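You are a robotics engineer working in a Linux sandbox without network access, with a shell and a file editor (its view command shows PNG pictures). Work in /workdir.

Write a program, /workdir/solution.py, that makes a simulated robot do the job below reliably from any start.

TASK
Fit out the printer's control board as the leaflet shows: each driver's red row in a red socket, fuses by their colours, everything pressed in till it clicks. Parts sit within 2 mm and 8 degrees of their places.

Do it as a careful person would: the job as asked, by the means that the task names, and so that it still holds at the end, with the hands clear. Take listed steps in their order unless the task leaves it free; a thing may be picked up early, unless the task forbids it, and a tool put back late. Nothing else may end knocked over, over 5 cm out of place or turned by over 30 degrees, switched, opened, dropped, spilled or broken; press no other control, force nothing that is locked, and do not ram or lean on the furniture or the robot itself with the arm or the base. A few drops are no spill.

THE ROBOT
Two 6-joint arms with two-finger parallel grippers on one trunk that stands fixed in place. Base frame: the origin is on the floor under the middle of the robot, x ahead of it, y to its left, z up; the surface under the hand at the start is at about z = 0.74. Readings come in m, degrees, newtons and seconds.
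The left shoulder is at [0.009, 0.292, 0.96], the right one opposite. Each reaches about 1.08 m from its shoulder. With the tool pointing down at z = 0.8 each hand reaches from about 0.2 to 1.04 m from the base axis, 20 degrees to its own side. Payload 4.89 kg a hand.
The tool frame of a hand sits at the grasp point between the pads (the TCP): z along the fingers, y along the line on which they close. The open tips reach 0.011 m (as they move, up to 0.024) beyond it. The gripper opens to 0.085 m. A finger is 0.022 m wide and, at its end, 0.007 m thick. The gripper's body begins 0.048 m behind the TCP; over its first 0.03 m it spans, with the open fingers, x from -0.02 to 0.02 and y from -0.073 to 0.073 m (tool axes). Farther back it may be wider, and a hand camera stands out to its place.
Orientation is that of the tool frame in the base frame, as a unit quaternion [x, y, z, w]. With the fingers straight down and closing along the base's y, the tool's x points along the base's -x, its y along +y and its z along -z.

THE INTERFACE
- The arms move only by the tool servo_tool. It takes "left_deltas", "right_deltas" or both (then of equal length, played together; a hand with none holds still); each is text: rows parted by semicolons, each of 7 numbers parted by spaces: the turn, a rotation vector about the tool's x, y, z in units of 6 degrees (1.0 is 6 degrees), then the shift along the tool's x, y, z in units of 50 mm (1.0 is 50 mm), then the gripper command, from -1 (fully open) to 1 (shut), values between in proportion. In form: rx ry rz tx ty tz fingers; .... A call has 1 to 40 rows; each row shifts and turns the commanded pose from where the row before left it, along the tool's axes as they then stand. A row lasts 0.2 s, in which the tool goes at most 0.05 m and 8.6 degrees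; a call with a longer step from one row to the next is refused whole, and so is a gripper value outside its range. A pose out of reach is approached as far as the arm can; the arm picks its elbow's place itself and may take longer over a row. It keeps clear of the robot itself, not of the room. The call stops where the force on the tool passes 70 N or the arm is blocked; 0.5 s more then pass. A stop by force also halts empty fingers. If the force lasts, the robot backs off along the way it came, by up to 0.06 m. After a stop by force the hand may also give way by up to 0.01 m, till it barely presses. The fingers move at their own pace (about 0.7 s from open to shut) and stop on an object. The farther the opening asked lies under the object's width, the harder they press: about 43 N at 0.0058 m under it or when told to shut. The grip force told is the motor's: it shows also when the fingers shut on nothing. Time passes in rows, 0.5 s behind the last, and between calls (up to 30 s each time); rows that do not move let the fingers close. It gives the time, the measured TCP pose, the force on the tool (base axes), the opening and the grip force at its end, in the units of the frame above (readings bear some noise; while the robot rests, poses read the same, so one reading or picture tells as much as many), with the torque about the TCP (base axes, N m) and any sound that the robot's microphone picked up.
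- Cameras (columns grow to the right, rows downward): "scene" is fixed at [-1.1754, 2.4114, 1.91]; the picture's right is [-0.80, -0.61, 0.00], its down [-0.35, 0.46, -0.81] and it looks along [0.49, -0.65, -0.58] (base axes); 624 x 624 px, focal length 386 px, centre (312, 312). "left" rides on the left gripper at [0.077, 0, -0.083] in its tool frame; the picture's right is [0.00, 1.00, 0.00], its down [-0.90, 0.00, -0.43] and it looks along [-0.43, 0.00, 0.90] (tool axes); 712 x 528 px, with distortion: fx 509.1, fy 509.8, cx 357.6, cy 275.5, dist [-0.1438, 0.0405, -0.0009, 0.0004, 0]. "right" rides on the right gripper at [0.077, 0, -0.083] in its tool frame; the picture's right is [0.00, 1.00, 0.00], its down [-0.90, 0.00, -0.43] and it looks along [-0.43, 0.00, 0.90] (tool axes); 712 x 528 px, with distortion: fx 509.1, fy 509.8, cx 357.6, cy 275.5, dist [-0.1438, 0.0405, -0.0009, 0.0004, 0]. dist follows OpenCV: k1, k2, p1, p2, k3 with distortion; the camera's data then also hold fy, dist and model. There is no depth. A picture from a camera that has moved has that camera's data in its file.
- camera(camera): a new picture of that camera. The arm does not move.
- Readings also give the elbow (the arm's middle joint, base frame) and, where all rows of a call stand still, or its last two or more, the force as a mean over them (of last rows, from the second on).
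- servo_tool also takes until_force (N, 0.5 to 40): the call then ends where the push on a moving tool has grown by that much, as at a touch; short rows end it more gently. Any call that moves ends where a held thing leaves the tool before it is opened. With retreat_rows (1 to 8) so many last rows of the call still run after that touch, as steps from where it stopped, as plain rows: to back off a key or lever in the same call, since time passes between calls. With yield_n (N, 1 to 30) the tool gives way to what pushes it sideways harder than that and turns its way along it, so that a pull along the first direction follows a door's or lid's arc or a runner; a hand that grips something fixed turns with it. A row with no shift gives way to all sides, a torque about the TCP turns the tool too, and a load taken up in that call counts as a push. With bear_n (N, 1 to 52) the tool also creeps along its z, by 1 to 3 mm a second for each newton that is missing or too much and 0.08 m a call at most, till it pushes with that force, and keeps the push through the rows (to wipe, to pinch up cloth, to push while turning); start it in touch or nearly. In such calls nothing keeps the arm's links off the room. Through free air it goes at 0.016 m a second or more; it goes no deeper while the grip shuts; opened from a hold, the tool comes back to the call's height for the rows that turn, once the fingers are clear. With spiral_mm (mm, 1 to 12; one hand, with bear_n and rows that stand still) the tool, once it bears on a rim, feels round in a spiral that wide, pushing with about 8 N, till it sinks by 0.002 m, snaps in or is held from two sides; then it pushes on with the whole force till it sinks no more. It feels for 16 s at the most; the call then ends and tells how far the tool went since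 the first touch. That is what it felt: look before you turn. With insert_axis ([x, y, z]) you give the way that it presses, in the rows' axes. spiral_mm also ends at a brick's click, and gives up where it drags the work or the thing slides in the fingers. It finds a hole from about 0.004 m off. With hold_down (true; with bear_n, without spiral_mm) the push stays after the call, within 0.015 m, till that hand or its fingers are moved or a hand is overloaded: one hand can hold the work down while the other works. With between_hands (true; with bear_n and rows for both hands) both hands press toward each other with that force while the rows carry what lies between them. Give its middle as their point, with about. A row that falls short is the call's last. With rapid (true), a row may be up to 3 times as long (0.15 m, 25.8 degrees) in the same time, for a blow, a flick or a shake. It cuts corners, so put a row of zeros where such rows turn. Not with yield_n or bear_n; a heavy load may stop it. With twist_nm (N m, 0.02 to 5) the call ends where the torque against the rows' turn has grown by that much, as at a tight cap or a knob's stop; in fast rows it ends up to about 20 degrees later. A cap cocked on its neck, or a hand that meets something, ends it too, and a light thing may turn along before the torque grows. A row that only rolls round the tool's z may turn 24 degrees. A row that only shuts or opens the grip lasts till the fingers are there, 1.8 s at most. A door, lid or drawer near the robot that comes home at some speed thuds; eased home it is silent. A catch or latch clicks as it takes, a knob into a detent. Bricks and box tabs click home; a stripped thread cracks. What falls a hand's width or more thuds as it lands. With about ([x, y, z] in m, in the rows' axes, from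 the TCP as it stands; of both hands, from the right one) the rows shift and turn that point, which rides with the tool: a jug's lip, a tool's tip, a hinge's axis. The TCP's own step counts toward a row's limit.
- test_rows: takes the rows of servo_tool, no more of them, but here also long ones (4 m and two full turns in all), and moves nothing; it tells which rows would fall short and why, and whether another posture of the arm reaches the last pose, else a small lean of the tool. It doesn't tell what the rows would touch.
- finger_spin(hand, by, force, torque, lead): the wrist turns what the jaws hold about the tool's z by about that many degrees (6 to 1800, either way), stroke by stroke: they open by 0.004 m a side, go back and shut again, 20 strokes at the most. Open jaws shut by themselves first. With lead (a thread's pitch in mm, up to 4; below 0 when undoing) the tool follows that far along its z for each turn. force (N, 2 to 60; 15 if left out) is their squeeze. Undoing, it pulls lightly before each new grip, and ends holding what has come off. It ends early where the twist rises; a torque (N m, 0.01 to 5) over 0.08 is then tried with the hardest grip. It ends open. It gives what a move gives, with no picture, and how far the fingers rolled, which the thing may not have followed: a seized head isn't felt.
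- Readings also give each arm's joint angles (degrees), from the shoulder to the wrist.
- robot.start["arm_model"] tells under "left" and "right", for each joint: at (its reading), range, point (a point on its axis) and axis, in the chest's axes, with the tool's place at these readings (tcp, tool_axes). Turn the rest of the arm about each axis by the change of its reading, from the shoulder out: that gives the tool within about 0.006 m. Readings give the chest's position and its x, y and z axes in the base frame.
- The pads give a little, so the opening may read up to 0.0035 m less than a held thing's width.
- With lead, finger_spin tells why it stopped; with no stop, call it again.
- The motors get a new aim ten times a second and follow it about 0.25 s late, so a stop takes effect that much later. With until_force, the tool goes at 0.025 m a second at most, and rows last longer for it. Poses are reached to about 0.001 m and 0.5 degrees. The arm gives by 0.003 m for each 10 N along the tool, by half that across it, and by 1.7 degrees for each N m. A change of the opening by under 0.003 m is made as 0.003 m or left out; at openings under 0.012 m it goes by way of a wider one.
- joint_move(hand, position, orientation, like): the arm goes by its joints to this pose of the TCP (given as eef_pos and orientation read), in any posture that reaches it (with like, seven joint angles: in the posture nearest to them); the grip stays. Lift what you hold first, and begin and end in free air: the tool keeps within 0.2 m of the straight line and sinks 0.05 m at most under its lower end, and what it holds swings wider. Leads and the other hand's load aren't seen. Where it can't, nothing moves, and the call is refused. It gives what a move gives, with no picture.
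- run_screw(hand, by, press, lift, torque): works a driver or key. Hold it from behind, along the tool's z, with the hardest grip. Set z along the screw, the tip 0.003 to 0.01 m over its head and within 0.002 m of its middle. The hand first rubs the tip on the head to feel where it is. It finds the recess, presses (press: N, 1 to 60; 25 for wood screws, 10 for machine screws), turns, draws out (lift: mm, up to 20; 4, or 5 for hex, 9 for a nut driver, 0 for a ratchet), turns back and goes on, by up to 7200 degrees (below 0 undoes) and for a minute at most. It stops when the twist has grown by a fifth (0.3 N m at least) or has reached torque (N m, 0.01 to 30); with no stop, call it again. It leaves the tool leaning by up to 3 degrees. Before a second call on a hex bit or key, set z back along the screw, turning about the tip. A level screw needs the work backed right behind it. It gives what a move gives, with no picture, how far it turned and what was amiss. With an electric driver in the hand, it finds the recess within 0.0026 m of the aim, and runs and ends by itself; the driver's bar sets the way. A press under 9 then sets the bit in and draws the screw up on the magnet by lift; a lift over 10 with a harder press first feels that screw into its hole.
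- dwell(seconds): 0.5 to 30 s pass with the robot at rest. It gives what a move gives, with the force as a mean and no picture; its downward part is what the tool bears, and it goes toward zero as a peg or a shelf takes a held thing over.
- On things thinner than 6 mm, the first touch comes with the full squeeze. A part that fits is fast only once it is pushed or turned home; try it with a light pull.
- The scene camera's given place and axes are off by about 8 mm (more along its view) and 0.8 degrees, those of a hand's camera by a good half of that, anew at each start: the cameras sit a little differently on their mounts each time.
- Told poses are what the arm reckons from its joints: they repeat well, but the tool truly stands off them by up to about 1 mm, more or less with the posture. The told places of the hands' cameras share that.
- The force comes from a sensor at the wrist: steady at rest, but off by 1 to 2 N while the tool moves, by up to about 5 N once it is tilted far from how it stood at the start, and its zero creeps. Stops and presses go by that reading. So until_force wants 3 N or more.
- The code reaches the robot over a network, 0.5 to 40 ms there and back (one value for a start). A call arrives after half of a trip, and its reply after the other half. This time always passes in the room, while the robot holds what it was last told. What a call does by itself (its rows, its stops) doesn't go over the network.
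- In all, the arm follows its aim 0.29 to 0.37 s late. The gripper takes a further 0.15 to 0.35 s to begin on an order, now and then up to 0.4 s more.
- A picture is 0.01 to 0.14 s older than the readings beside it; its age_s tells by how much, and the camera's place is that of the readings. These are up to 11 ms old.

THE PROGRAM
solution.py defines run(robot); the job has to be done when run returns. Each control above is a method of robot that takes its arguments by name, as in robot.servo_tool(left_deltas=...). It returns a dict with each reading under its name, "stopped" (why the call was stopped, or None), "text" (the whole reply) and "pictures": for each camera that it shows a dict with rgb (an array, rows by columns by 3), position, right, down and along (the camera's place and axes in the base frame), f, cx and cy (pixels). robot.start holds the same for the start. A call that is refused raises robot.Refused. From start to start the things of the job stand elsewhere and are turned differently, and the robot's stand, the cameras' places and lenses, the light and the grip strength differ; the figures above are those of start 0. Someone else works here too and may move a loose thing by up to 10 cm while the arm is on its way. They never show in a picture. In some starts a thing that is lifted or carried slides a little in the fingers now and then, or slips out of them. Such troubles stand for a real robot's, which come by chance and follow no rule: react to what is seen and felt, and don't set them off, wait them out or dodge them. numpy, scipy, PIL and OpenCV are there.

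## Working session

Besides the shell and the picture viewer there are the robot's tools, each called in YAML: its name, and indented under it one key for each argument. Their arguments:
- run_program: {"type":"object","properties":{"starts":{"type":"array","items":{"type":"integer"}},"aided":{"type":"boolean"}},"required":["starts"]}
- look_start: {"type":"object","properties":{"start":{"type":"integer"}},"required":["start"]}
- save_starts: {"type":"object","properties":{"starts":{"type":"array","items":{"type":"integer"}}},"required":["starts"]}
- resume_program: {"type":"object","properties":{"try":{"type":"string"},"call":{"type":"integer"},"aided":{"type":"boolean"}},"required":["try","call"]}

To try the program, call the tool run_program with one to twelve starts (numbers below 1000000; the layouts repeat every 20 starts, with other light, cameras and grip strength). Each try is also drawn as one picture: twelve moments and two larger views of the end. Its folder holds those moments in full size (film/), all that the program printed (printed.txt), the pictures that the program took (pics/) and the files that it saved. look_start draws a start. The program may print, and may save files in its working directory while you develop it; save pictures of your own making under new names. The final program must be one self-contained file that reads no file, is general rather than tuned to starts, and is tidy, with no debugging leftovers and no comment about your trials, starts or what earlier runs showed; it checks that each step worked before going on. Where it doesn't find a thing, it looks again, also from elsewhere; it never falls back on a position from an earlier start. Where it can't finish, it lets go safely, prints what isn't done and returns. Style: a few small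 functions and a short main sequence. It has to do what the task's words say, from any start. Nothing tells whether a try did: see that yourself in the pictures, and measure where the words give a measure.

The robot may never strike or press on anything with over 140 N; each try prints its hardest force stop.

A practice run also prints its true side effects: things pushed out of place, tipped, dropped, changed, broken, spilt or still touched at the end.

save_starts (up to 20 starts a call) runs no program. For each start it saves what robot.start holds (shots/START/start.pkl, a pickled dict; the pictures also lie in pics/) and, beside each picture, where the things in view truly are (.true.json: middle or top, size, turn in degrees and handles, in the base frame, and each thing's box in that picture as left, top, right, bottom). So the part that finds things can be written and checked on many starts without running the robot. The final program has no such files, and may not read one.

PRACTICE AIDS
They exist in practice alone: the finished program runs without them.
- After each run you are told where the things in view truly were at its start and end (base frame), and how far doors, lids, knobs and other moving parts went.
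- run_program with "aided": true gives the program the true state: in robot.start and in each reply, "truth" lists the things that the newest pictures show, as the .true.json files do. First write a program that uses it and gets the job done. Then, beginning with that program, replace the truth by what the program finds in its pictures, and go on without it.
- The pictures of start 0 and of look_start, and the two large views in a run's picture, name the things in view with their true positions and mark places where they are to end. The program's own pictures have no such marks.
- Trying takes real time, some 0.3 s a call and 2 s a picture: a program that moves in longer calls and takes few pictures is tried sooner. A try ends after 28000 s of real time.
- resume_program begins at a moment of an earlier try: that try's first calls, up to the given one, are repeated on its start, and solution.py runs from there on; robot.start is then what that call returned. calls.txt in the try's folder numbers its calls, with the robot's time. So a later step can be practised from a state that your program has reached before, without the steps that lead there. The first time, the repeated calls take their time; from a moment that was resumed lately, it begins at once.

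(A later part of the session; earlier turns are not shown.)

```bash
cd /workdir; cat src/35_table.py src/40_arm.py src/50_bench.py
```

```text
# ---------------------------------------------------------------- the table

class Table:
    """The table top. Its frame lies on the front edge, with x pointing away from the robot.

    The leaflet leans back from about BACK behind the edge, and clutter is taken to be TALL.
    """
    BACK, TALL, CELL = 0.41, 0.065, 2 * MM

    def __init__(self, views, board):
        centre, steps = np.r_[board.middle[:2], TABLE_Z], np.arange(-0.5, 0.5, 4 * MM)
        cells = plane(steps, steps)
        pale = np.sign(mosaic(views, centre + cells, [board], lambda view: view.bare - 0.5))
        edges = []
        for yaw in bearing(centre) + np.arange(-50, 50, 0.5):
            profile = np.histogram(cells @ heading(yaw), steps[steps < 0], weights=pale)[0]
            rise = np.correlate(profile, np.repeat([-1, 1], 4))
            edges.append((rise.max(), yaw, steps[rise.argmax() + 4]))
        _, self.yaw, offset = max(edges)
        self.pose = pose(centre + offset * heading(self.yaw), turn(Z, self.yaw))
        front = apply(inverse(self.pose), centre + cells[pale > 0])
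        front = front[np.abs(front[:, 0] - 0.03) < 0.02]
        if len(front) < 100:
            raise Trouble("the table's edge is not to be seen")
        self.ends = np.percentile(front[:, 1], [0.5, 99.5])
        self.back = max(self.BACK, apply(inverse(self.pose), board.corners)[:, 0].max())
        self.cells = apply(self.pose, plane(np.arange(0, self.back, self.CELL), np.arange(-0.5, 0.5, self.CELL)))
        self.free = np.ones(self.cells.shape[:2])

    def holds(self, point):
        depth, side, _ = apply(inverse(self.pose), point)
        return 0 < depth < self.back and abs(side) < 0.5

    def map_clutter(self, views, scene):
        """Note the large coloured patches that no known thing accounts for."""
        coloured = np.uint8(mosaic(views, self.cells, scene, lambda view: view.tint > 1) > 0.6)
        clutter = cv2.morphologyEx(coloured, cv2.MORPH_OPEN, np.ones((7, 7)))
        self.free = np.minimum(cv2.distanceTransform(1 - clutter, cv2.DIST_L2, 3) * self.CELL, 1)

    def overhang(self, points):
        """How far each point is out over the floor. Beyond its ends the table may have neighbours."""
        depth, side, _ = apply(inverse(self.pose), points).T
        return np.minimum(-depth, np.minimum(side - self.ends[0], self.ends[1] - side) - 0.015)

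    def clearance(self, points):
        """How far the points keep from the table, its neighbours and the leaflet."""
        depth, _, height = apply(inverse(self.pose), points).T
        return np.minimum(np.maximum(height, self.overhang(points) - 5 * MM), self.back + 0.45 * height - depth).min()

    def cell(self, points):
        """The rows and columns of the cells under the points."""
        depth, side, _ = apply(inverse(self.pose), points).T
        return tuple(np.clip(np.c_[depth, side + 0.5] // self.CELL, 0, np.array(self.free.shape) - 1).astype(int).T)

    def cluttered(self, points):
        return (self.free[self.cell(points[points[:, 2] < TABLE_Z + self.TALL])] < 0.012).any()

    @lru_cache(1)
    def relief(self, *scene):
        """For each cell, the top of the highest thing within 12 mm of it."""
        tops = np.float32(TABLE_Z + self.TALL * (self.free < 0.02))
        for box in np.concatenate([thing.corners for thing in scene]).reshape(-1, 8, 3):
            outline = cv2.convexHull(np.int32(np.column_stack(self.cell(box)[::-1])))
            tops = np.maximum(tops, cv2.fillConvexPoly(np.zeros_like(tops), outline, box[:, 2].max()))
        return cv2.dilate(tops, cv2.getStructuringElement(cv2.MORPH_ELLIPSE, (13, 13)))


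def plane(xs, ys):
    return np.stack(np.broadcast_arrays(xs[:, None], ys, 0.0), -1)


def mosaic(views, cells, scene, image):
    """The mean of image(view) at each cell over the views that see it, and 0 where none does."""
    seen = np.array([view.sees(cells.reshape(-1, 3), scene).reshape(cells.shape[:2]) for view in views])
    values = [sample(np.float32(image(view)), view.project(cells)) for view in views]
    return (seen * values).sum(0) / np.maximum(seen.sum(0), 1)


def find_rack(views, table, scene):
    """The fuse rack, known by its three dark holders in a row, or None."""
    def darkness(view):
        grey = view.rgb.mean(2)
        return np.minimum(1 - grey / cv2.morphologyEx(grey, cv2.MORPH_CLOSE, np.ones((25, 25))), 0.5)

    dark = np.float32(mosaic(views, table.cells + 0.01 * Z, scene, darkness) * (table.free > 0.04))
    steps, guesses = np.arange(-45, 46) * table.CELL, []
    for yaw in range(0, 180, 3):
        across, along, _ = np.moveaxis(plane(steps, steps) @ turn(Z, yaw) / MM, -1, 0)
        stripes = [(np.abs(across) < 5) * np.select([np.abs(along - y) < 13, np.abs(along - y) < 26], [1.0, -1.0])
                   for y in RACK_Y]
        scores = sum(np.sqrt(np.maximum(cv2.filter2D(dark, -1, stripe, borderType=cv2.BORDER_CONSTANT), 0))
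                     for stripe in stripes)
        _, score, _, (column, row) = cv2.minMaxLoc(scores)
        guesses.append((score, Thing(RACK, pose(table.cells[row, column], turn(Z, table.yaw + yaw)))))
    racks = [fit(views, guess, (0.01, 0.01, 2, 2, 2, 0.01), scene, (4, 3, 2))
             for guess in distinct([guess for _, guess in sorted(guesses, key=lambda guess: -guess[0])], 5)]
    rack = max(racks, key=lambda rack: edge_support(views, rack, scene))
    note("rack", show(rack), np.array([edge_support(views, r, scene) for r in racks]), np.sort([g[0] for g in guesses])[::-4][:5])  # DBG
    return Thing(FLAT_RACK, rack.pose) if edge_support(views, rack, scene) > 0.25 else None


def likeness(views, thing, scene):
    """How well the thing explains the pictures: 1 or more for the right part at the right pose."""
    return edge_support(views, thing, scene) + 0.15 * min(colour_support(views, thing, scene) / thing.shape.area, 4.5)


def reversal(views, thing, scene):
    """How much better a keyed part fits the other way round. The two look so alike that each view may shift them a little."""
    def score(guess):
        return np.mean([likeness([view], fit([view], guess, (0.01, 0.01, 0.5, 0.7, 0.7, 0.01), scene, (3, 2)), scene)
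                        for view in views])

    return score(thing.reversed) - score(thing) if thing.shape.keyed else 0


def settle(views, guesses, freedom, scene, reaches=(8, 5, 3, 2)):
    """(likeness, thing) for the guess that fits the views best, or (0, None) if none fits."""
    things = [fit(views, guess, freedom, scene, reaches) for guess in guesses]
    found = [(likeness(views, thing, scene), thing) for thing in things if edge_support(views, thing, scene) > 0.42]
    score, best = max(found, key=lambda pair: pair[0], default=(0, None))
    return score, best.reversed if best and reversal(views, best, scene) > 0.03 else best


def resting(view, part, spot, scene):
    """Likely poses for a part that rests on the table near the spot."""
    rests = [shifted(rest, TABLE_Z * Z) for rest in part.rests]
    guesses = distinct(search([view], part, rests, spot, 4 if part is FAN_MOUNT else 15, scene), 8)
    return [guess for guess in guesses if colour_support([view], guess, scene) > 0.3 * part.area]


def askew(views, part, spot, scene):
    """(likeness, thing) for a part that lies near the spot at any height and in any attitude."""
    large = part is FAN_MOUNT
    ups = [up for up in product(range(-2, 3), repeat=3) if max(np.abs(up)) == 2 and (up[2] == 2 or not large)]
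    rests = [pose(spot - R @ part.middle, R) for R in (axes(up, np.array([0.3, 0.5, 0.8])).T for up in ups)]
    guesses = distinct(search(views, part, rests, spot, 4 if large else 15, scene), 12)
    return settle(views, guesses, (10, 10, 10, 3, 3, 3), scene, (16, 12) * large + (8, 5, 3, 2))


def apart(point, things):
    return all(np.hypot(*(point - thing.middle)[:2]) > 0.013 for thing in things)


def find_parts(views, table, scene, wanted):
    """The wanted parts that the pictures show best, and others that they only hint at, likeliest first."""
    found, things, hints = [], [], []
    for part, view in product(PARTS, views):
        for spot in spots(view, part, TABLE_Z + 7 * MM) if part in wanted else ():
            if table.holds(spot) and view.sees(spot[None], scene, 12)[0] and apart(spot, [t for score, t in found if score > 1]):
                guesses = resting(view, part, spot, scene)
                found.append(settle([view], guesses, (1, 1, 10, 2, 2, 0.5), scene, (5, 3, 2)))
                found += [(likeness([view], guess, scene) - 2, guess) for guess in guesses[:1]]
    for score, thing in sorted(found, key=lambda pair: -pair[0]):
        if thing and apart(thing.middle, things + hints):
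            lacking = sum(other.shape is thing.shape for other in things) < wanted.count(thing.shape)
            (things if lacking and score > 0 else hints).append(thing)
            note("part" if thing in things else "hint", score, show(thing))  # DBG
    return things, hints


# ---------------------------------------------------------------- the arm

class Arm:
    """One arm with its gripper and camera. held is the part in the fingers, in the tool's frame."""
    GIVE = 0.5 * MM
    BALL = unit([way for way in product((-1, 0, 1), repeat=3) if any(way)])

    def __init__(self, robot, side):
        self.robot, self.side = robot, side
        self.mount, self.clicked, self.held = np.zeros(6), False, None
        self.read(robot.start)
        self.aim, self.opening = self.tool, self.gap
        picture = robot.start["pictures"][side]
        self.lens = inverse(self.tool) @ pose(picture["position"], axes(picture["along"], np.array(picture["right"])))
        model = robot.start["arm_model"][side]
        points, sideways = np.array(model["point"]), np.array(model["axis"][1])
        self.base = points[0] + robot.start["chest position"]
        self.upper, self.fore = (np.linalg.norm(np.cross(points[k] - points[j], sideways)) for j, k in ((1, 3), (3, 4)))
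        self.offset = (points[5] - points[0]) @ sideways
        self.hand = (model["tcp"] - points[5]) @ model["tool_axes"][2]
        self.wrist = (points[6] - points[5]) @ model["axis"][5] * -np.sign(self.offset)
        self.limits = np.array(model["range"])[[0, 1, 3, 4, 5, 6]]

    def read(self, reply):
        self.reply = reply
        self.clicked |= any(sound in str(reply.get("heard")) for sound in ("snap", "click"))
        self.tool = pose(reply[f"{self.side}_eef_pos"], Rotation.from_quat(reply[f"{self.side}_orientation"]).as_matrix())
        self.gap, self.force = reply[f"{self.side}_finger_gap"], np.array(reply[f"{self.side}_force"])

    def posture(self, T):
        """Joint angles for a tool pose (elbow up), the places of the wrist's housings, and the reach to spare."""
        along = T[:3, 2]
        centre = T[:3, 3] - self.hand * along - self.base
        swing = bearing(centre) - np.degrees(np.arcsin(np.clip(self.offset / np.hypot(*centre[:2]), -1, 1)))
        ahead, sideways = heading(swing), heading(swing + 90)
        link = unit(np.cross(along, sideways))
        wrist = centre - self.wrist * link - self.offset * sideways
        length = np.linalg.norm(wrist)
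        cosine = (length ** 2 - self.upper ** 2 - self.fore ** 2) / (2 * self.upper * self.fore)
        elbow = np.arccos(np.clip(cosine, -1, 1))
        shoulder = (np.arctan2(wrist @ ahead, wrist[2])
                    - np.arctan2(self.fore * np.sin(elbow), self.upper + self.fore * np.cos(elbow)))
        joints = np.degrees([np.radians(swing), shoulder, elbow, shoulder + elbow + np.arctan2(link[2], link @ ahead),
                             np.arccos(along @ sideways), np.arctan2(-link @ T[:3, 1], -link @ T[:3, 0])])
        forearm = np.sin(shoulder + elbow) * ahead + np.cos(shoulder + elbow) * Z
        housings = [wrist + 0.04 * forearm, wrist - 0.08 * self.offset * sideways, wrist + self.offset * sideways, centre]
        return joints, self.base + housings, self.upper + self.fore - length

    def bulk(self, T):
        """Points on balls that enclose the forearm's end and the wrist."""
        return (self.posture(T)[1][:, None] + 0.05 * self.BALL).reshape(-1, 3)

    def reaches(self, T, spare=4 * MM):
        joints, _, left = self.posture(T)
        within = (joints > self.limits[:, 0] + (5, 5, -2, 5, 5, 3)) & (joints < self.limits[:, 1] - (5, 5, 15, 5, 5, 3))
        return left > spare and within.all() and 22 < joints[4] < 158

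    def between(self, A, B, step):
        """Poses after A up to B on a straight line, rolling the way that the last joint can."""
        rolls = [self.posture(T)[0][5] for T in (A, B)]
        count = int(max(distance(A, B) / step, swivel(A, B) / 7.5, abs(rolls[1] - rolls[0]) / 19)) + 1
        while True:
            poses = []
            for t in np.arange(1, count + 1) / count:
                along = unit((1 - t) * A[:3, 2] + t * B[:3, 2])
                T = pose((1 - t) * A[:3, 3] + t * B[:3, 3], axes(along, np.cross(along, [0.3, 0.5, 0.8])))
                roll = self.posture(T)[0][5] - (1 - t) * rolls[0] - t * rolls[1]
                poses.append(T @ pose(rotation=turn(Z, roll)))
            if max(map(swivel, [A] + poses, poses)) < 8.3:
                return poses
            count = int(count * 1.15) + 1

    def play(self, poses, **options):
        """Lead the tool through closely spaced poses. Tells whether it got to the end."""
        while poses:
            rows, aim, poses = [], self.aim, self.between(self.aim, poses[0], 0.045) + poses[1:]
            for T in poses[:40]:
                T = shifted(T, (T - aim)[:3, 3].round(4) - (T - aim)[:3, 3])
                step, aim = inverse(aim) @ T, T
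                rows.append([*Rotation.from_matrix(step[:3, :3]).as_rotvec(degrees=True) / 6, *step[:3, 3] / 0.05,
                             np.clip(1 - self.opening / 0.0425, -1, 1)])
            text = "; ".join(" ".join(f"{value:.5f}" for value in row) for row in rows)
            try:
                self.read(self.robot.servo_tool(**{f"{self.side}_deltas": text}, **options))
            except self.robot.Refused as refusal:
                raise Trouble(f"a move was refused: {refusal}")
            if "leant" in self.reply["text"]: print("LEANT", [l for l in self.reply["text"].splitlines() if "leant" in l])  # DBG
            self.aim = self.abreast(aim) if self.reply["stopped"] else aim
            if distance(self.aim, self.tool) > 2 * MM or swivel(self.aim, self.tool) > 1:
                self.aim = self.tool
            self.check_grip()
            if self.reply["stopped"]:
                return False
            poses = poses[40:]
        return True

    def abreast(self, T):
        """The pose, at the tool's height."""
        return shifted(T, (self.tool - T)[2, 3] * Z)

    def check_grip(self):
        if self.held and (self.gap < 2 * MM or "left the tool" in str(self.reply["stopped"])):
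            self.held = None
            raise Trouble("it is not in the fingers")

    def move(self, target, step=0.03, **options):
        return self.play(self.between(self.aim, target, step), **options)

    def bear(self, force, aside=np.zeros(3)):
        """Push straight down with that force, and shift sideways. The aim is left as far below the tool as the arm gives."""
        aim = shifted(self.aim, aside * (1, 1, 0))
        self.play([aim] * 4, bear_n=force, insert_axis=[-float(value) for value in aim[2, :3]])
        self.aim = shifted(self.abreast(aim), -self.GIVE * force * Z)

    def jaws(self, opening):
        self.opening = opening
        self.play([self.aim])
        self.wait()

    def wait(self, seconds=0.5):
        self.read(self.robot.dwell(seconds=seconds))
        self.check_grip()

    def look(self):
        self.wait()
        return View(self.robot.camera(camera=self.side)["pictures"][self.side], self.tool, self.lens, self.mount, self.gap)


# ---------------------------------------------------------------- the bench

DOWN = axes(-Z, -X)


def righted(T, most=30):
    """The pose with the tool tilted by no more than that many degrees."""
    excess = angle(T[:3, 2], -Z) - most
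    return pose(T[:3, 3], turn(np.cross(Z, T[:3, 2]), excess) @ T[:3, :3]) if excess > 0 else T


class Bench:
    """The working arm, the seats that are still empty, and what is known of the table and the things on it."""

    def __init__(self, arm, board, seats):
        self.arm, self.board, self.seats = arm, board, seats
        self.table = self.rack = self.way_back = self.watched = None
        self.loose, self.hints, self.failures = [], [], []

    def scene(self, without=None):
        return [thing for thing in (self.board, self.rack, *self.loose) if thing and thing is not without]

    def lift(self, points, floor):
        """How far the points must rise to be above the floor. Out beyond the table's edge they may be lower."""
        overhang = np.maximum(self.table.overhang(points) - 0.01, 0) if self.table else 0
        return (floor - 4 * overhang - points[:, 2]).max()

    def raised(self, T):
        """The pose at travelling height. An empty hand passes over everything; a part is carried just clear of what is below."""
        arm = self.arm
        if not arm.held:
            return shifted(T, max(self.lift(np.r_[hand_at(T, 0.03).corners, arm.bulk(T)], SAFE_Z), 0) * Z)
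        points = np.r_[apply(T, hand_at(T, arm.gap).shape.cloud), apply(T @ arm.held.pose, arm.held.shape.cloud), arm.bulk(T)]
        return shifted(T, self.lift(points, self.table.relief(*self.scene())[self.table.cell(points)] + 0.01) * Z)

    def route(self, *stops):
        """Poses by way of the stops, each high enough for its neighbours too."""
        stops, step = [self.raised(T) for T in stops], 0.015 if self.arm.held else 0.028
        path = stops[:1] + [self.raised(T) for A, B in zip(stops, stops[1:]) for T in self.arm.between(A, B, step)]
        heights = maximum_filter1d([T[2, 3] for T in path], 3)
        return [shifted(T, (z - T[2, 3]) * Z) for T, z in zip(path, heights)] + stops[-1:]

    def routes(self, start, end):
        """Ways between two poses, best first. A tilted hand is righted on the spot, and parts go round the board."""
        arm, A, B = self.arm, righted(start), righted(end)
        found, way = [self.route(start, A, B, end)], arm.between(A, B, 0.01)
        for corner in apply(self.board.pose, np.array(list(product((-0.15, 0.15), (-0.105, 0.105), (0,))))) if arm.held else ():
            if -self.table.overhang(corner[None])[0] > 0.05:
                before, after = (np.linalg.norm(corner - T[:3, 3]) for T in (A, B))
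                found.append(self.route(start, A, pose(corner, way[int(len(way) * before / (before + after))][:3, :3]), B, end))
        yield from sorted(found, key=lambda path: sum((T[2, 3] - TABLE_Z) ** 2 for T in path))
        yield self.route(start, end)
        ahead = bearing((start + end)[:3, 3] / 2 - arm.base)
        yield self.route(start, pose([*(arm.base + 0.7 * heading(ahead))[:2], SAFE_Z + 0.04], turn(Z, ahead) @ DOWN), end)

    def travel(self, T):
        """Go up, and across to above the pose."""
        arm = self.arm
        for path in self.routes(arm.aim, T):
            if all(arm.reaches(P, 0) for P in path):
                break
        path = [P for A, B in zip([arm.aim] + path, path) for P in arm.between(A, B, 0.02 if arm.held else 0.03)]
        if not arm.play(path):
            raise Trouble(f"the way was blocked: {arm.reply['stopped']}")

    def look_from(self, target, options):
        """A view from the cheapest of the (cost, pose) options that the hand can take, if possible a clear one."""
        arm, around = self.arm, target + 0.012 * np.array([X, -X, Y, -Y])

        def hidden(T):
            eye = apply(T, arm.lens[:3, 3])
            return target[2] < TABLE_Z + 0.03 and self.board.cast(eye, unit(around - eye))[1].any()

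        for _, T in sorted(options, key=lambda option: option[0] + 100 * hidden(option[1])):
            if arm.reaches(T, 0.01) and (not self.table or self.table.clearance(np.r_[hand_at(T, 0.085).corners, arm.bulk(T)]) > 0.01):
                arm.opening = 0.085
                self.travel(T)
                return arm.look()
        raise Trouble("there is no view of the place")

    def look_at(self, target, away, earlier=(), lengthwise=np.zeros(3)):
        """A view of the target from about that far away: from above, or else unlike the earlier views."""
        arm, options = self.arm, []
        for yaw, pitch in product(range(0, 360, 15), range(-20, 51, 10)):
            R = turn(Z, yaw) @ turn(Y, pitch) @ DOWN
            line = R @ arm.lens[:3, :3] @ unit([0, -0.1, 1])
            T = pose(target - away * line - R @ arm.lens[:3, 3], R)
            T = shifted(T, line * distance(T, self.raised(T)) / line[2])
            news = [2 * min(angle(line, target - view.camera[:3, 3]), 35) + 0.4 * min(swivel(T, view.tool), 90)
                    for view in earlier]
            crosswise = 30 * abs(heading(yaw) @ lengthwise)
            options.append((angle(line, -Z) + 0.15 * swivel(T, arm.aim) + crosswise - min(news, default=0), T))
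        return self.look_from(target, options)

    def look_beside(self, target, sides):
        """A view from beside the last one. The hand does not turn between them, so the arm errs alike."""
        camera = self.arm.aim @ self.arm.lens
        steps = np.linalg.norm(target - camera[:3, 3]) * np.array([*sides, 0.3 * Y, -0.3 * Y]) @ camera[:3, :3].T
        return self.look_from(target, [(rank, shifted(self.arm.aim, step)) for rank, step in enumerate(steps)])

    def look_twice(self, target, away):
        return [self.look_at(target, away), self.look_beside(target, (0.45 * X, -0.45 * X))]


def choose_arm(robot, seats):
    """Look for the board with both hands. The nearer arm is to work, and the other makes room."""
    arms = [Arm(robot, side) for side in ("left", "right")]
    ahead = (arms[0].tool + arms[1].tool)[:3, 3] / 2 + 0.28 * X
    for aside, arm in product((0, -0.3, 0.3), arms):
        place = arm.aim[:3, 3]
        arm.move(pose(place, turn(Z, bearing(ahead + aside * Y - place)) @ turn(Y, -20) @ DOWN))
        if board := find_board(arm.look(), BOARD):
            worker, idle = sorted(arms, key=lambda arm: np.linalg.norm(arm.base - board.middle))
            outward = 25 * np.sign(idle.base[1])
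            idle.move(pose(idle.base + 0.45 * heading(outward) + 0.16 * Z, turn(Z, outward) @ DOWN))
            return Bench(worker, board, seats)
    raise Trouble("the board is not to be seen")


def calibrate(bench):
    """Correct the camera's mount so that four views from different sides agree about the board."""
    tried, sightings = [], []
    while len(sightings) < 4:
        if len(tried) == 12:
            raise Trouble("the board does not show clearly")
        tried.append(bench.look_at(bench.board.pose[:3, 3], 0.25, tried))
        if board := find_board(tried[-1], bench.board.shape):
            sightings = [(view, seen) for view, seen in sightings if distance(seen.pose, board.pose) < 0.025]
            sightings.append((tried[-1], board))
            bench.board = board
    bench.board = agree(sightings)


def survey(bench, aside=0.0):
    """Map the table, and find the rack and the loose parts."""
    places = [(0.1, 0.27), (0.1, 0), (0.1, -0.27), (0.31, -0.27), (0.31, 0), (0.31, 0.27)]
    views = [bench.look_at(apply(bench.table.pose, np.array([depth, side + aside, 0])), 0.33) for depth, side in places]
    bench.table, bench.rack = Table(views, bench.board), None
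    bench.loose, bench.hints = find_parts(views, bench.table, [bench.board], [seat.part for seat in bench.seats])
    bench.table.map_clutter(views, bench.scene())
    bench.rack = find_rack(views, bench.table, bench.scene())
    keep("scene", *bench.scene(), table=vars(bench.table))  # DBG


def find_table(bench):
    """Look along the robot's side of the board for the table's front edge."""
    centre = np.r_[bench.board.middle[:2], TABLE_Z]
    ahead, left = heading(bearing(centre)), heading(bearing(centre) + 90)
    views = [bench.look_at(centre - 0.2 * ahead + side * left, 0.36) for side in (0.15, -0.15)]
    bench.table = Table(views, bench.board)


def locate_board(bench):
    """Find the board anew: it may have been moved."""
    for away, aside in ((0.3, 0), (0.42, 0), (0.42, 0.15), (0.42, -0.15)):
        view = bench.look_at(bench.board.middle + aside * bench.table.pose[:3, 1], away)
        if board := find_board(view, bench.board.shape):
            bench.board = board
            return refit_board(bench, bench.look_twice(board.pose[:3, 3], 0.25))
    raise Trouble("the board is not to be seen")


def refit_board(bench, views):
    board = fit(views, levelled(bench.board), (0.05, 0.05, 2, 3, 3, 0.3))
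    note("refit", (board.middle - bench.board.middle) * 1e3, edge_support(views, board))  # DBG
    if edge_support(views, board) < 0.35:
        raise Trouble("the board is not where it was")
    bench.board = board


def view_board(bench):
    """Three views of the whole board, to which it is fitted."""
    centre = bench.board.pose[:3, 3]
    views = [bench.look_at(centre, 0.23, lengthwise=bench.board.pose[:3, 0]), bench.look_beside(centre, [0.33 * X])]
    views.append(bench.look_beside(centre, [-0.62 * X, -0.33 * X]))
    refit_board(bench, views)
    return views


def watch_board(bench, views):
    """Keep these views of the board as it is now, to tell later what has fallen on it."""
    bench.watched = bench.board, views
    keep("watch", bench.board, ns=[v.n for v in views])  # DBG


def find_strays(bench, part):
    """Add the parts of that kind that have come to lie on the board since it was last watched."""
    earlier_board, earlier = bench.watched
    views = [bench.look_from(bench.board.pose[:3, 3], [(0, view.tool)]) for view in earlier]
    refit_board(bench, views)
    board = bench.board
    for view, then in zip(views, earlier):
        view.changed = changes(view, board, then, earlier_board)
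    keep("strays", board, ns=[v.n for v in views], earlier=[v.n for v in earlier])  # DBG
    for spot in spots(views[0], part, board.pose[2, 3] + 0.012):
        if board.clearance(spot[None] - 0.02 * Z, 1) < part.radius / 2:
            score, thing = askew(views, part, spot, [board])
            note("stray", spot * 1e3, score, thing and show(thing))  # DBG
            if thing and apart(thing.middle, bench.loose):
                bench.loose.insert(0, thing)
```

```bash
cd /workdir; cat src/60_plan.py src/70_act.py
```

```text
# ---------------------------------------------------------------- planning

ROLLS = pose(), pose(rotation=turn(Z, 180))


@dataclass
class Carry:
    """One way to carry a part: the tool's pose in the part's frame, the width held, and where the part goes."""
    cost: float
    grip: np.ndarray = None
    width: float = 0.0
    goal: Thing = None
    play: float = 7 * MM

    @property
    def opening(self):
        return max(self.width + self.play, 13 * MM)


def both_ways(carry):
    return [replace(carry, grip=carry.grip @ roll) for roll in ROLLS]


def approach(tool):
    """The steepest way up along the pads."""
    return unit(Z - tool[:3, 1] * tool[2, 1])


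def grips(thing, goal, seating):
    """The carries by the part's handles whose fingertips keep off what it rests on now and at the goal."""
    ups, found = [thing.pose[2, :3], goal.pose[2, :3]], []
    for rank, (closing, height, width, lowest) in enumerate(thing.shape.handles):
        if seating and lowest is None or np.abs(ups @ closing).max() > 0.45:
            continue
        centre, width = height * MM * Z, width * MM
        floors = [(up, (thing.shape.corners @ up).min() + 1.2 * MM) for up in ups] + ([(Z, lowest * MM)] if lowest else [])
        tips = np.array(list(product((-0.011, 0.011), (-width / 2 - 0.011, width / 2 + 0.011), (0,))))
        for degrees in range(-24, 25, 3) if seating else range(-78, 79, 3):
            along = turn(closing, degrees) @ unit(closing * (closing @ ups[1]) - ups[1])
            tilt = angle(along, -ups[0])
            if tilt > 79:
                continue
            frame, tip = axes(along, np.cross(closing, along)), centre + 7 * MM * along
            for up, level in floors * 4:
                away = up - closing * (closing @ up)
                tip = tip + away / (away @ up) * max(level - ((tip + tips @ frame.T) @ up).min(), 0)
            x, _, z = (centre - tip) @ frame / MM
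            on_pad = min(11 - abs(x), -z, 5)
            cost = 0.5 * rank + 3 * closing[2] + (tilt / 45) ** 2 + (degrees / (14 if seating else 45)) ** 2 + 0.4 * (5 - on_pad)
            if on_pad > 0.3:
                found += both_ways(Carry(cost, pose(tip - fingertip(width) * along, frame), width, goal))
    return found


def pinches(thing, goal):
    """The carries that get a part out of a tight place by whatever of it the pads can squeeze, the more squarely the better."""
    part, up, found = thing.shape, thing.pose[2, :3], []
    closings = [*np.eye(3)[np.abs(up) < 0.65], *(heading(yaw) @ thing.pose[:3, :3] for yaw in range(0, 180, 15))]
    for closing, lean, aside, depth in product(closings, range(-40, 41, 20), range(-15, 16, 5), range(7, -9, -3)):
        along = turn(closing, lean) @ unit(closing * (closing @ up) - up)
        frame = axes(along, np.cross(closing, along))
        tip = part.middle + frame @ (aside, 0, depth) * MM
        points = (np.r_[part.corners, part.outline[0]] - tip) @ frame / MM
        bite = np.minimum(11 - np.abs(points[:, 0]), -points[:, 2])
        across = points[bite > 0, 1]
        low, high = across.min(initial=0), across.max(initial=0)
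        touched = [points[(bite > 0.7) & (np.abs(points[:, 1] - side) < 0.4)][:, ::2] for side in (low, high)]
        if high - low > 4 and all(map(len, touched)):
            skew = cdist(*touched).min() / (high - low)
            cost = (lean / 30) ** 2 + (aside / 7) ** 2 + 0.3 * (7 - depth) + 10 * skew + 15 * (1 - np.abs(closing).max())
            grip = pose(tip + frame[:, 1] * (low + high) / 2 * MM - fingertip((high - low) * MM) * along, frame)
            for play, more in ((7, 0), (3.5, 2)):
                found += both_ways(Carry(cost + more, grip, (high - low) * MM, goal, play * MM))
    return found


def hindrance(bench, tool, gap, scene):
    """A cost for having the hand there: infinite if it cannot be, 0 with plenty of room."""
    arm, hand = bench.arm, hand_at(tool, gap)
    if not (arm.reaches(tool) and arm.reaches(bench.raised(tool), 0)):
        return np.inf
    bulk = arm.bulk(tool)
    points = np.r_[hand.points, bulk]
    if bench.table.clearance(points) < 0.7 * MM or hand.room(scene, MM) < 0.7 * MM or bench.board.clearance(bulk, 0.01) < 0.01:
        return np.inf
    tight = 1 - hand.at(shifted(tool, 4 * MM * Z)).room(scene, 5 * MM) / (5 * MM)
    on_plate = 1 - hand.room([Thing(RACK, shifted(bench.rack.pose, 2 * MM * Z))], 2 * MM) / (2 * MM) if bench.rack else 0
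    failed = sum(distance(tool, T) < 0.03 and swivel(tool, T @ roll) < 25 for T, roll in product(bench.failures, ROLLS))
    return (6 * tight ** 2 + 6 * bench.table.cluttered(points) + 15 * on_plate + 2 * (not arm.reaches(tool, 15 * MM))
            + 100 * max(bench.lift(points, TABLE_Z), 0) + 5 * failed)


def best_carry(bench, thing, carries, scene, limit):
    """The cheapest of the carries, with what hinders it at both ends, if that costs less than the limit."""
    best = Carry(limit)
    for carry in sorted(carries, key=lambda carry: carry.cost):
        for end in (thing, carry.goal):
            tool = end.pose @ carry.grip
            if carry.cost < best.cost:
                carry.cost += hindrance(bench, tool, carry.opening, scene)
            hands = (hand_at(shifted(tool, back * MM * approach(tool)), carry.opening) for back in (0, 5, 10, 20))
            if carry.cost < best.cost and any(hand.room([end, *scene], MM) < 0.7 * MM for hand in hands):
                carry.cost = np.inf
        best = min(best, carry, key=lambda carry: carry.cost)
    return best if best.goal else Carry(np.inf)


def find_station(bench, scene):
    """A pose on the table near its edge, with free room around, where the hand can come in nearly level."""
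    table, options, best = bench.table, [], (np.inf, None)
    level = pose((-0.016, 0, 0.02), turn(Y, -77) @ DOWN)
    for side, yaw, depth in product(np.arange(*table.ends, 0.015), range(-30, 31, 10), (68, 60, 52)):
        station = table.pose @ pose((depth * MM, side, 0), turn(Z, yaw))
        room = min(thing.clearance(station[None, :3, 3], 0.07) for thing in scene)
        if room > 0.025 and bench.arm.reaches(station @ level, 0.01):
            options.append((40 * (0.07 - room) + abs(yaw) / 30 + 5 * abs(side) + (68 - depth) / 10, station))
    for cost, station in sorted(options, key=lambda option: option[0]):
        if cost < best[0]:
            cost += max(hindrance(bench, shifted(station @ level, slack * table.pose[:3, 0]), 0.03, scene) for slack in (0, 2 * MM))
            best = min(best, (cost, station), key=lambda option: option[0])
    if best[1] is None:
        raise Trouble("there is no free place near the table's edge")
    return best[1]


def seated(board, seat):
    """The seat's part in each way that it may sit on the board."""
    thing = Thing(seat.part, board.pose @ pose(np.array(seat.place) * MM))
    return [thing] if seat.part.keyed else [thing, thing.reversed]


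def plan(bench, thing, seat, regrasp=5):
    """The next carry on the cheapest way to the seat, by way of up to two stops, and whether it is the last."""
    scene = bench.scene(thing)

    def onward(start, ends, best, ways=grips):
        for rest_of_way, end in sorted(ends, key=lambda pair: pair[0]):
            if rest_of_way < best.cost:
                carry = best_carry(bench, start, ways(start, end, rest_of_way == 0), scene, best.cost - rest_of_way)
                best = min(best, replace(carry, cost=carry.cost + rest_of_way), key=lambda carry: carry.cost)
        return best

    ends = seats = [(0, goal) for goal in seated(bench.board, seat)]
    best = onward(thing, seats, Carry(np.inf))
    if best.cost > 2 * regrasp and thing.shape is not FAN_MOUNT:
        station = find_station(bench, scene)
        places = [station @ pose(rotation=turn(Z, yaw)) for yaw in range(0, 360, 90)]
        stops = [thing.at(place @ rest) for rest in thing.shape.rests for place in places]
        for _ in range(2):
            ends = [(onward(stop, ends, Carry(best.cost - regrasp)), stop) for stop in stops]
            ends = [(carry.cost + regrasp, stop) for carry, stop in ends if carry.goal]
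            best = onward(thing, ends, best)
        foot = np.r_[thing.middle[:2], thing.corners[:, 2].min() - MM]
        if np.linalg.norm(station[:3, 3] - foot) > 0.03:
            anyhow = [(6 * regrasp, thing.at(place @ shifted(thing.pose, -foot))) for place in places]
            best = onward(thing, anyhow, best, lambda start, end, _: pinches(start, end))
    if not best.goal:
        raise Trouble("there is no way to take hold of it")
    return best, any(best.goal is goal for _, goal in seats)


# ---------------------------------------------------------------- handling

def inspect(bench, thing):
    """The loose part on the table as two close views show it, or None."""
    views, part = bench.look_twice(thing.middle, 0.2), thing.shape
    bench.loose = [other for other in bench.loose if other is not thing]
    scene = [bench.board, *bench.loose]
    near = [spot for spot in spots(views[0], part, thing.middle[2]) if np.linalg.norm(spot - thing.middle) < 0.04]
    spot = min(near, key=lambda spot: np.linalg.norm(spot - thing.middle), default=thing.middle)
    score, seen = settle(views, resting(views[0], part, spot, scene), (0.3, 0.3, 15, 4, 4, 1.5), scene, (5, 3, 2))
    if seen:
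        note("raw", score, show(seen))  # DBG
        lying = seen.at(shifted(seen.pose, (TABLE_Z - seen.corners[:, 2].min()) * Z))
        seen = lying if lying.room(bench.loose, MM) else seen
    if near and score < 0.7:
        score, seen = max((score + 0.1, seen), askew(views, part, spot, scene), key=lambda pair: pair[0])
    note("inspect", score, seen and show(seen), seen and (seen.middle - thing.middle) * 1e3); keep("inspect", seen, score=score)  # DBG
    if seen:
        bench.loose.insert(0, seen)
    else:
        bench.failures.append(pose(thing.middle))
    return seen


def lower(arm, target, force=4, way=Z):
    """Go down to the target, at last slowly and along that way, till something is touched. Tells the height that is left."""
    far, near = (shifted(target, min(gap * MM, (arm.aim - target)[2, 3]) * way) for gap in (20, 8))
    arm.play(arm.between(arm.aim, far, 5 * MM) + arm.between(far, near, 5 * MM) + arm.between(near, target, MM), until_force=force)
    note("lower", (arm.tool - target)[:3, 3] * 1e3, arm.force, arm.reply["stopped"] and arm.reply["stopped"][:80])  # DBG
    return (arm.tool - target)[2, 3] if arm.reply["stopped"] else 0.0


def rise(bench):
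    """Go straight up to the travelling height, slowly at first."""
    arm = bench.arm
    clear = shifted(arm.aim, 0.012 * Z)
    arm.play(arm.between(arm.aim, clear, 4 * MM) + arm.between(clear, bench.raised(clear), 0.015))


def take(bench, thing, carry):
    """Close the fingers on the part and lift it. For a thin one they first go down till they touch the table."""
    arm, tool = bench.arm, thing.pose @ carry.grip
    arm.opening = carry.opening
    bench.travel(shifted(tool, 0.02 * approach(tool)))
    bench.failures.append(tool)
    deeper = 3.5 * MM * (thing.corners[:, 2].max() < TABLE_Z + 7 * MM)
    if lower(arm, shifted(tool, -deeper * approach(tool)), way=approach(tool)) > 3.5 * MM + deeper:
        raise Trouble("the fingers met something above it")
    arm.jaws(0)
    note("closed", arm.gap * 1e3, carry.width * 1e3, arm.force, (arm.tool - tool)[:3, 3] * 1e3, arm.reply[arm.side + '_finger_force'])  # DBG
    if arm.gap > carry.width + 2.5 * MM:
        let_go(bench, carry.opening)
        raise Trouble("what the fingers hold is too wide")
    bench.loose.remove(thing)
    miss = (inverse(arm.tool) @ tool)[:3, 3] * (1, 0, 1)
    arm.held, bench.way_back = thing.at(shifted(inverse(carry.grip), miss)), replace(carry, goal=thing)
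    arm.check_grip()
    rise(bench)
    bench.failures.pop()


def let_go(bench, opening):
    bench.arm.held = None
    bench.arm.jaws(opening)
    rise(bench)


def set_down(bench, carry, leeway=12 * MM):
    """Put the held part down at the carry's goal, if it gets within the leeway of it."""
    tool = carry.goal.pose @ inverse(bench.arm.held.pose)
    bench.travel(tool)
    if lower(bench.arm, shifted(tool, -3 * MM * Z)) > leeway:
        raise Trouble("something is in the way on the table")
    let_go(bench, carry.opening)
    bench.loose.insert(0, carry.goal)


def slid(view, held, scene, frame):
    """The held part, moved if the picture clearly shows that it has slid or pivoted between the pads."""
    guesses = [held.at(nudged(held.pose, np.r_[np.radians(pivot) * frame[:, 1], shift * MM * frame[:, 0]], held.middle))
               for pivot in range(-20, 21, 5) for shift in np.arange(-6, 6.1, 1.5)]
    guesses.sort(key=lambda guess: swivel(guess.pose, held.pose) * 5 - colour_support([view], guess, scene))
    guesses = [held.at(shifted(held.pose, side * MM * frame[:, 1])) for side in (-1, 0, 1)] + guesses[:12]
    fits = [fit([view], guess, (0.2, 0.3, 0.3, 1.5, 0.6, 0.1), scene, (5, 3, 2), frame) for guess in guesses]
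    return max([held] + fits, key=lambda thing: likeness([view], thing, scene) + 0.1 * (thing is held) - swivel(thing.pose, held.pose) / 50)


def sight(bench, carry):
    """Correct the held part's pose in the fingers, and the board's pose, from a new picture.

    One picture tells little about the part's distance, so that stays as it was.
    """
    view, board = bench.arm.look(), levelled(bench.board)
    gripped = bench.arm.held.at(view.tool @ bench.arm.held.pose)
    line = axes(gripped.middle - view.camera[:3, 3], view.tool[:3, 0])
    held = fit([view], gripped, (0.2, 0.2, 0.3, 0.5, 0.3, 0.1), [board], frame=line)
    if edge_support([view], held, [board]) < 0.55:
        before = held  # DBG
        held = slid(view, held, [board], line)
        if held is not before: note("has slid", (held.middle - gripped.middle) @ line * 1e3, swivel(held.pose, gripped.pose), np.array([(edge_support([view], t, [board]), likeness([view], t, [board])) for t in (before, held)]).ravel())  # DBG
    board = fit([view], board, (0.1, 0.1, 0.5, 1.5, 1.5, 0.7), [held])
    note("sight held", (held.middle - gripped.middle) @ view.tool[:3, :3] * 1e3, Rotation.from_matrix(held.pose[:3, :3] @ gripped.pose[:3, :3].T).as_rotvec(degrees=True) @ view.tool[:3, :3], edge_support([view], held, [board]), "board", (board.middle - bench.board.middle) * 1e3, round(board.pose[2, 3] * 1e3, 1), bearing(board.pose[:3, 0]) - bearing(bench.board.pose[:3, 0]), edge_support([view], board, [held])); keep("sight", held, board, gripped)  # DBG
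    if edge_support([view], board, [held]) < 0.3:
        raise Trouble("the board is not where it was")
    bench.arm.held, bench.board = held.at(inverse(view.tool) @ held.pose), board
    if edge_support([view], held, [board]) < 0.22 or swivel(bench.arm.held.pose, inverse(carry.grip)) > 12:
        raise Trouble("it has shifted in the fingers")
    if held.shape.keyed and likeness([view], held.reversed, [board]) > likeness([view], held, [board]) + 0.02:
        raise Trouble("it is the wrong way round")


def steer(arm, target, tolerance):
    """Hop till the held part stands right over its place: the arm ignores steps under a millimetre."""
    aim, corners = target, arm.held.corners
    for _ in range(6):
        arm.play(arm.between(arm.aim, shifted(aim, 3 * MM * Z), 4 * MM) + [aim])
        error = np.linalg.norm((apply(target, corners) - apply(arm.tool, corners))[:, :2], axis=1).max()
        note("steer", error * 1e3, step_to(target, arm.tool, target[:3, 3]) * [57.3, 57.3, 57.3, 1e3, 1e3, 1e3])  # DBG
        if error < tolerance:
            break
        aim = nudged(arm.aim, 0.7 * step_to(target, arm.tool, target[:3, 3]), target[:3, 3])


def feel(arm, above, tolerance):
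    """Bring the held part straight down from that pose till it touches."""
    steer(arm, above, tolerance)
    lower(arm, shifted(arm.aim, -12 * MM * Z), 5)


def correct_distance(arm, height):
    """The held part stands on a rim that it seemed to be this high above: correct that along the line of sight."""
    line = arm.held.middle - arm.lens[:3, 3]
    if abs(height) < 4.5 * MM:
        arm.held = arm.held.at(shifted(arm.held.pose, -height * line / (line @ arm.tool[2, :3])))


def press(arm, mouth=np.inf):
    """Push down ever harder till it clicks, slips aside, or won't get below the mouth's height. Tells if it clicked.

    The bending arm would push sideways too, so it gives way to that.
    """
    start, idle = arm.tool, arm.force
    for force in (8, 16, 24, 32, 40, 46, 52, 52):
        arm.bear(force, (arm.force - idle) * 0.25 * MM)
        note("press", force, arm.tool[:3, 3] * 1e3, arm.force, arm.reply.get("heard"), (arm.aim - arm.tool)[:2, 3] * 1e3, (arm.tool[2, 3] - mouth) * 1e3 - 1)  # DBG
        if arm.clicked or np.linalg.norm((arm.tool - start)[:2, 3]) > 3 * MM or force >= 24 and arm.tool[2, 3] > mouth:
            break
    if arm.clicked:
        arm.bear(max(force, 16))
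    arm.bear(2, (arm.tool - arm.aim)[:3, 3])
    return arm.clicked


def press_on_top(bench, thing):
    """Press a part that sticks in its socket with the shut fingers, till it clicks."""
    arm, top = bench.arm, apply(thing.pose, thing.shape.high[:, 2].max() * Z)
    frames = [turn(Z, yaw) @ turn(Y, -lean) @ DOWN for lean in (0, 8, 16, 24) for yaw in range(0, 360, 15)]
    tool = min((pose(top - fingertip(0) * frame[:, 2], frame) for frame in frames),
               key=lambda tool: angle(tool[:3, 2], -Z) + hindrance(bench, shifted(tool, 2 * MM * Z), 0, [bench.board]))
    arm.jaws(0)
    bench.travel(tool)
    bench.failures.append(pose(thing.middle))
    arm.clicked = False
    lower(arm, shifted(tool, -3 * MM * Z))
    if not press(arm):
        raise Trouble("it does not click")
    rise(bench)


def insert(bench, seat, carry):
    """Lead the held part into its seat and press it till it clicks. Gives the part.

    A touch on the rim first tells how far down the part hangs. One that sticks is left there, not pulled out.
    """
    arm, home = bench.arm, inverse(bench.board.pose) @ carry.goal.pose

    def over(height, aside=(0, 0, 0)):
        shift = bench.board.pose[:3, :3] @ (aside + (seat.depth + height) * Z) * MM
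        return shifted(bench.board.pose @ home, shift) @ inverse(arm.held.pose)

    def height():
        return (arm.tool - over(0))[2, 3]

    def state(tag):  # DBG
        d = inverse(bench.board.pose @ home) @ arm.tool @ arm.held.pose  # DBG
        tr = [t for t in arm.reply.get('truth', []) if np.linalg.norm(np.array(t['centre']) - apply(bench.board.pose @ home, seat.part.middle)) < 0.015 and 'unit' not in t['name']]  # DBG
        note(tag, (d[:3, 3] * 1e3 - seat.depth * Z) * (np.sign(home[0, 0]), np.sign(home[0, 0]), 1), Rotation.from_matrix(d[:3, :3]).as_rotvec(degrees=True), arm.force, round(arm.gap * 1e3, 1), arm.reply.get('heard'), [(t['centre'], t['yaw'], t['tilt']) for t in tr])  # DBG
    bench.travel(over(0))
    sight(bench, carry)
    lower(arm, over(9))
    for attempt, aside in enumerate((0 * X, 0 * X, 0.8 * X, -0.8 * X, 0.8 * Y, -0.8 * Y)):
        sight(bench, carry)
        feel(arm, over(3.5, seat.rim), 0.9 * MM)
        state("rim")  # DBG
        correct_distance(arm, max(height(), 0) if attempt else height())
        arm.move(over(9), 4 * MM)
        sight(bench, carry)
        arm.clicked, mouth = False, over(-1)[2, 3]
        feel(arm, over(3.5, aside), 0.45 * MM)
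        state("touch")  # DBG
        if height() > MM:
            correct_distance(arm, height())
        elif press(arm, mouth) or arm.tool[2, 3] < mouth:
            state("pressed")  # DBG
            thing = arm.held.at(arm.tool @ arm.held.pose)
            let_go(bench, carry.opening)
            if not arm.clicked:
                raise Trouble("it sticks in its socket")
            return thing
        arm.move(over(9), 4 * MM)
    raise Trouble("it does not go in")


def with_part(board, thing):
    """The board with a seated part as a piece of it."""
    ranges = apply(inverse(board.pose) @ thing.pose, np.stack([thing.shape.low, thing.shape.high], 1)) / MM
    return Thing(Shape(board.shape.boxes + [(box[0], *new.T) for box, new in zip(thing.shape.boxes, ranges)]), board.pose)
```

```bash
cd /workdir; cat src/90_main.py; cat dev/trace.py dev/strayeval.py dev/exp_stick.py
```

```text
# ---------------------------------------------------------------- the job

def empty_hand(bench):
    """Lift the hand, and put what it holds back where it was taken from."""
    rise(bench)
    if bench.arm.held:
        set_down(bench, bench.way_back, np.inf)


def take_stock(bench, part, mishaps):
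    """Look everything over again, each time from a little elsewhere."""
    empty_hand(bench)
    locate_board(bench)
    survey(bench, 0.06 * (mishaps % 3 - 1))
    if bench.watched and np.abs(bench.watched[0].corners - bench.board.corners).max() < 0.015:
        find_strays(bench, part)
    else:
        bench.watched = None


def troubles(bench, thing):
    return sum(np.linalg.norm(T[:3, 3] - thing.middle) < 0.03 for T in bench.failures)


def next_thing(bench, part):
    """A loose part of that kind: one that has fallen on the board, else an easy one that lies in the way."""
    def rank(thing):
        return troubles(bench, thing), max(apply(inverse(bench.table.pose), thing.middle)[0], 0.08)

    things = sorted((thing for thing in bench.loose if thing.shape is part), key=rank)
    for thing in things:
        if thing.middle[2] > bench.board.pose[2, 3]:
            return thing
    hints = [hint for hint in bench.hints if hint.shape is part and not troubles(bench, hint)]
    for thing in things[:1] + (hints[:4] if all(troubles(bench, thing) for thing in things) else []):
        if seen := inspect(bench, thing):
            return seen
    raise Trouble("it is not to be seen")


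def nearest_way(bench, seat, thing):
    return min(seated(bench.board, seat), key=lambda goal: swivel(goal.pose, thing.pose))


def advance(bench, seat):
    """Take a part one step nearer to the seat. Gives the part once it is home."""
    thing = next_thing(bench, seat.part)
    offset = inverse(nearest_way(bench, seat, thing).pose) @ thing.pose
    in_socket = np.hypot(*offset[:2, 3]) < 1.6 * MM and offset[2, 3] < (seat.depth + 1) * MM and swivel(offset, pose()) < 9
    note('offset', offset[:3, 3] * 1e3, swivel(offset, pose())) if thing.middle[2] > 0.78 else 0  # DBG
    if in_socket and troubles(bench, thing) < 2:
        press_on_top(bench, thing)
    elif not in_socket or offset[2, 3] > 0.7 * MM:
        carry, last = plan(bench, thing, seat)
        note('plan', carry.cost, carry.width * 1e3, angle((thing.pose @ carry.grip)[:3, 2], -Z), angle((carry.goal.pose @ carry.grip)[:3, 2], -Z), show(carry.goal))  # DBG
        take(bench, thing, carry)
        return insert(bench, seat, carry) if last else set_down(bench, carry)
    bench.loose.remove(thing)
    return thing


def confirm(bench, seat, thing):
    """Count the clicked part as a piece of the board from now on, unless new pictures show its seat empty."""
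    bare, thing = bench.board, nearest_way(bench, seat, thing)
    bench.board = with_part(bare, thing)
    try:
        views = view_board(bench)
    except Trouble:
        bench.watched = None
        return
    thing, bare = thing.at(bench.board.pose @ inverse(bare.pose) @ thing.pose), bare.at(bench.board.pose)
    seen = fit(views, thing, (1, 1, 1, 0.5, 0.5, 2), [bare], (4, 3, 2))
    note("confirm", likeness(views, seen, [bare]), (seen.middle - thing.middle) @ bench.board.pose[:3, :3] * 1e3)  # DBG
    if likeness(views, seen, [bare]) < 0.33:
        bench.board = bare
        raise Trouble("it is not in its seat")
    watch_board(bench, views)


def fit_part(bench, seat):
    """Bring a part to the seat, step by step, and take stock anew after each mishap."""
    mishaps, stale, bench.failures = 0, False, []
    for _ in range(30):
        try:
            if stale:
                take_stock(bench, seat.part, mishaps)
                stale = False
            checkpoint(bench, seat)  # DBG
            if not bench.watched:
                watch_board(bench, view_board(bench))
            if thing := advance(bench, seat):
                return confirm(bench, seat, thing)
        except Trouble as trouble:
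            print(f"{seat.part.name}: {trouble}")
            mishaps, stale = mishaps + 1, True
            if mishaps == 9:
                break
    raise Trouble(f"the {seat.part.name} could not be fitted")


def insist(step, *arguments):
    """Do a step, in up to three attempts."""
    for _ in range(2):
        with suppress(Trouble):
            return step(*arguments)
    return step(*arguments)


def fit_all(bench):
    """Fill the seats in their order. However that ends, the hand ends empty and clear."""
    try:
        while bench.seats:
            fit_part(bench, bench.seats[0])
            bench.seats.pop(0)
    finally:
        insist(empty_hand, bench)


def run(robot):
    seats = list(SEATS)
    try:
        bench = choose_arm(robot, seats)
        for step in (find_table, calibrate, survey):
            insist(step, bench)
        fit_all(bench)
        print("All parts have clicked into their seats.")
    except Trouble as trouble:
        print(f"Stopped: {trouble}. Not fitted: {', '.join(seat.part.name for seat in seats)}.")


# ---------------------------------------------------------------- development only
import pickle, time, traceback
np.set_printoptions(precision=2, suppress=True, linewidth=170)
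_LOG = dict(calls=[], views=[], notes=[])
_print = print
def print(*a):
    _print(f"[{len(_LOG['calls'])}]", *[round(float(x), 3) if isinstance(x, (float, np.floating)) else x for x in a], flush=True); note(*a)
def note(*a):
    with open('notes.txt', 'a') as f: _print(f"[{len(_LOG['calls'])}]", *[round(float(x), 3) if isinstance(x, (float, np.floating)) else x for x in a], file=f)
def show(th): return f"{getattr(th.shape,'name','thing')} {th.middle*1e3} tilt {angle(th.pose[:3,2],Z):.1f} xz {th.pose[2,0]:.2f} yz {th.pose[2,1]:.2f} yaw {bearing(th.pose[:3,2 if abs(th.pose[2,2])<.7 else 0]):.1f} low {th.corners[:,2].min()*1e3-740:.1f}"
def keep(tag, *things, **more):
    _LOG['notes'].append((len(_LOG['calls']), tag, [(getattr(t.shape, 'name', None), t.shape.boxes, t.pose) for t in things if t], more))
class _Robot:
    def __init__(self, robot): self._r = robot; self.start = robot.start; self.Refused = robot.Refused
    def __getattr__(self, name):
        def call(**k):
            r = getattr(self._r, name)(**k)
            _LOG['calls'].append((name, k, {a: b for a, b in r.items() if a != 'pictures'}))
            return r
        return call
_view = View.__init__
def _init(self, picture, tool, lens, mount, gap):
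    _view(self, picture, tool, lens, mount, gap); self.n = len(_LOG['calls'])
    _LOG['views'].append(dict(n=self.n, mount=mount, lens=lens, gap=gap, tool=tool))
View.__init__ = _init
_run = run
def run(robot):
    t = time.process_time()
    try: _run(_Robot(robot))
    finally:
        _LOG['start'] = {a: b for a, b in robot.start.items() if a != 'pictures'}
        pickle.dump(_LOG, open('trace.pkl', 'wb')); print('cpu', time.process_time() - t)
def checkpoint(bench, seat):
    import copy
    pack = lambda t: t and (getattr(t.shape, 'name', None), t.shape.boxes, t.pose)
    _LOG.setdefault('states', {})[len(_LOG['calls'])] = copy.deepcopy(dict(seat=SEATS.index(seat), board=pack(bench.board), rack=pack(bench.rack), loose=[pack(t) for t in bench.loose],
        table={k: v for k, v in vars(bench.table).items() if k != 'cells'}, arm={k: v for k, v in vars(bench.arm).items() if k not in ('robot', 'reply')}))
    note('== checkpoint', seat.part.name)
def restore(robot, S):
    by = {p.name: p for p in PARTS}; unpack = lambda t: t and Thing(by.get(t[0]) or Shape(t[1]), t[2])
    arm = Arm.__new__(Arm); vars(arm).update(S['arm']); arm.robot = robot; arm.clicked = False; arm.reply = robot and robot.start
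    bench = Bench(arm, unpack(S['board']), SEATS[S['seat']:]); bench.rack = unpack(S['rack']); bench.loose = [unpack(t) for t in S['loose']]
    bench.table = Table.__new__(Table); vars(bench.table).update(S['table'])
    return bench
# replay find_strays' vision on the recorded stray events, against the truth
exec(open('/workdir/dev/lib.py').read())
import os,re
tr=open('/workdir/dev/trace.py').read(); exec(tr[tr.index('def restore'):])
only=os.environ.get('ONLY','')
for d in sorted(sum([glob.glob('/workdir/runs/'+p) for p in sys.argv[1:]],[])):
    R=Run(os.path.basename(d))
    for n,tag,things,more in R.log['notes']:
        if tag!='strays': continue
        s=max(k for k in R.log['states'] if k<n); seat=SEATS[R.log['states'][s]['seat']]; part=seat.part
        if only not in part.name: continue
        board=R.things('strays',n)[0]; eb=R.things('watch',n)[0]
        views=[R.view(m) for m in more['ns']]; earlier=[R.view(m) for m in more['earlier']]
        T=[x for m in more['ns'] for x in R.calls[m-1][2].get('truth',[]) if part.name in x['name'] and x['centre'][2]>0.79]
        T={tuple(x['centre']):x for x in T if not any(np.linalg.norm(np.array(x['centre'])-seated(board,q)[0].middle)<0.004 for q in SEATS[:SEATS.index(seat)])}
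        if not T: continue
        b=Bench(None,board,SEATS[SEATS.index(seat):]); b.watched=(eb,earlier); it=iter(views); b.look_from=lambda *a:next(it); t=time.time()
        refit_board=lambda *a:None
        find_strays(b,part)
        x=list(T.values())[0]
        print(d[-11:],n,part.name,'true',x['centre'],x['yaw'],x['tilt'],'|',*[f"{(th.middle-x['centre'])*1e3} tilt {angle(th.pose[:3,2],Z):.0f} yaw {bearing(th.pose[:3,0]):.0f} like {likeness(views,th,[board]):.2f};" for th in b.loose],f'{time.time()-t:.0f}s',flush=True)


_press, _seen = press, set()
_fit_part = fit_part
def fit_part(bench, seat):
    _seen.clear(); _seen.add(SEATS.index(seat))
    return _fit_part(bench, seat)
def press(arm, mouth=np.inf):
    if _seen & {0, 3, 5, 7, 8, 9, 10, 11} and mouth < np.inf:
        _seen.clear()
        arm.bear(6); arm.bear(2, (arm.tool - arm.aim)[:3, 3])
        arm.held = None; arm.jaws(arm.gap + 7 * MM)
        raise Trouble("TEST left in the mouth")
    return _press(arm, mouth)
```

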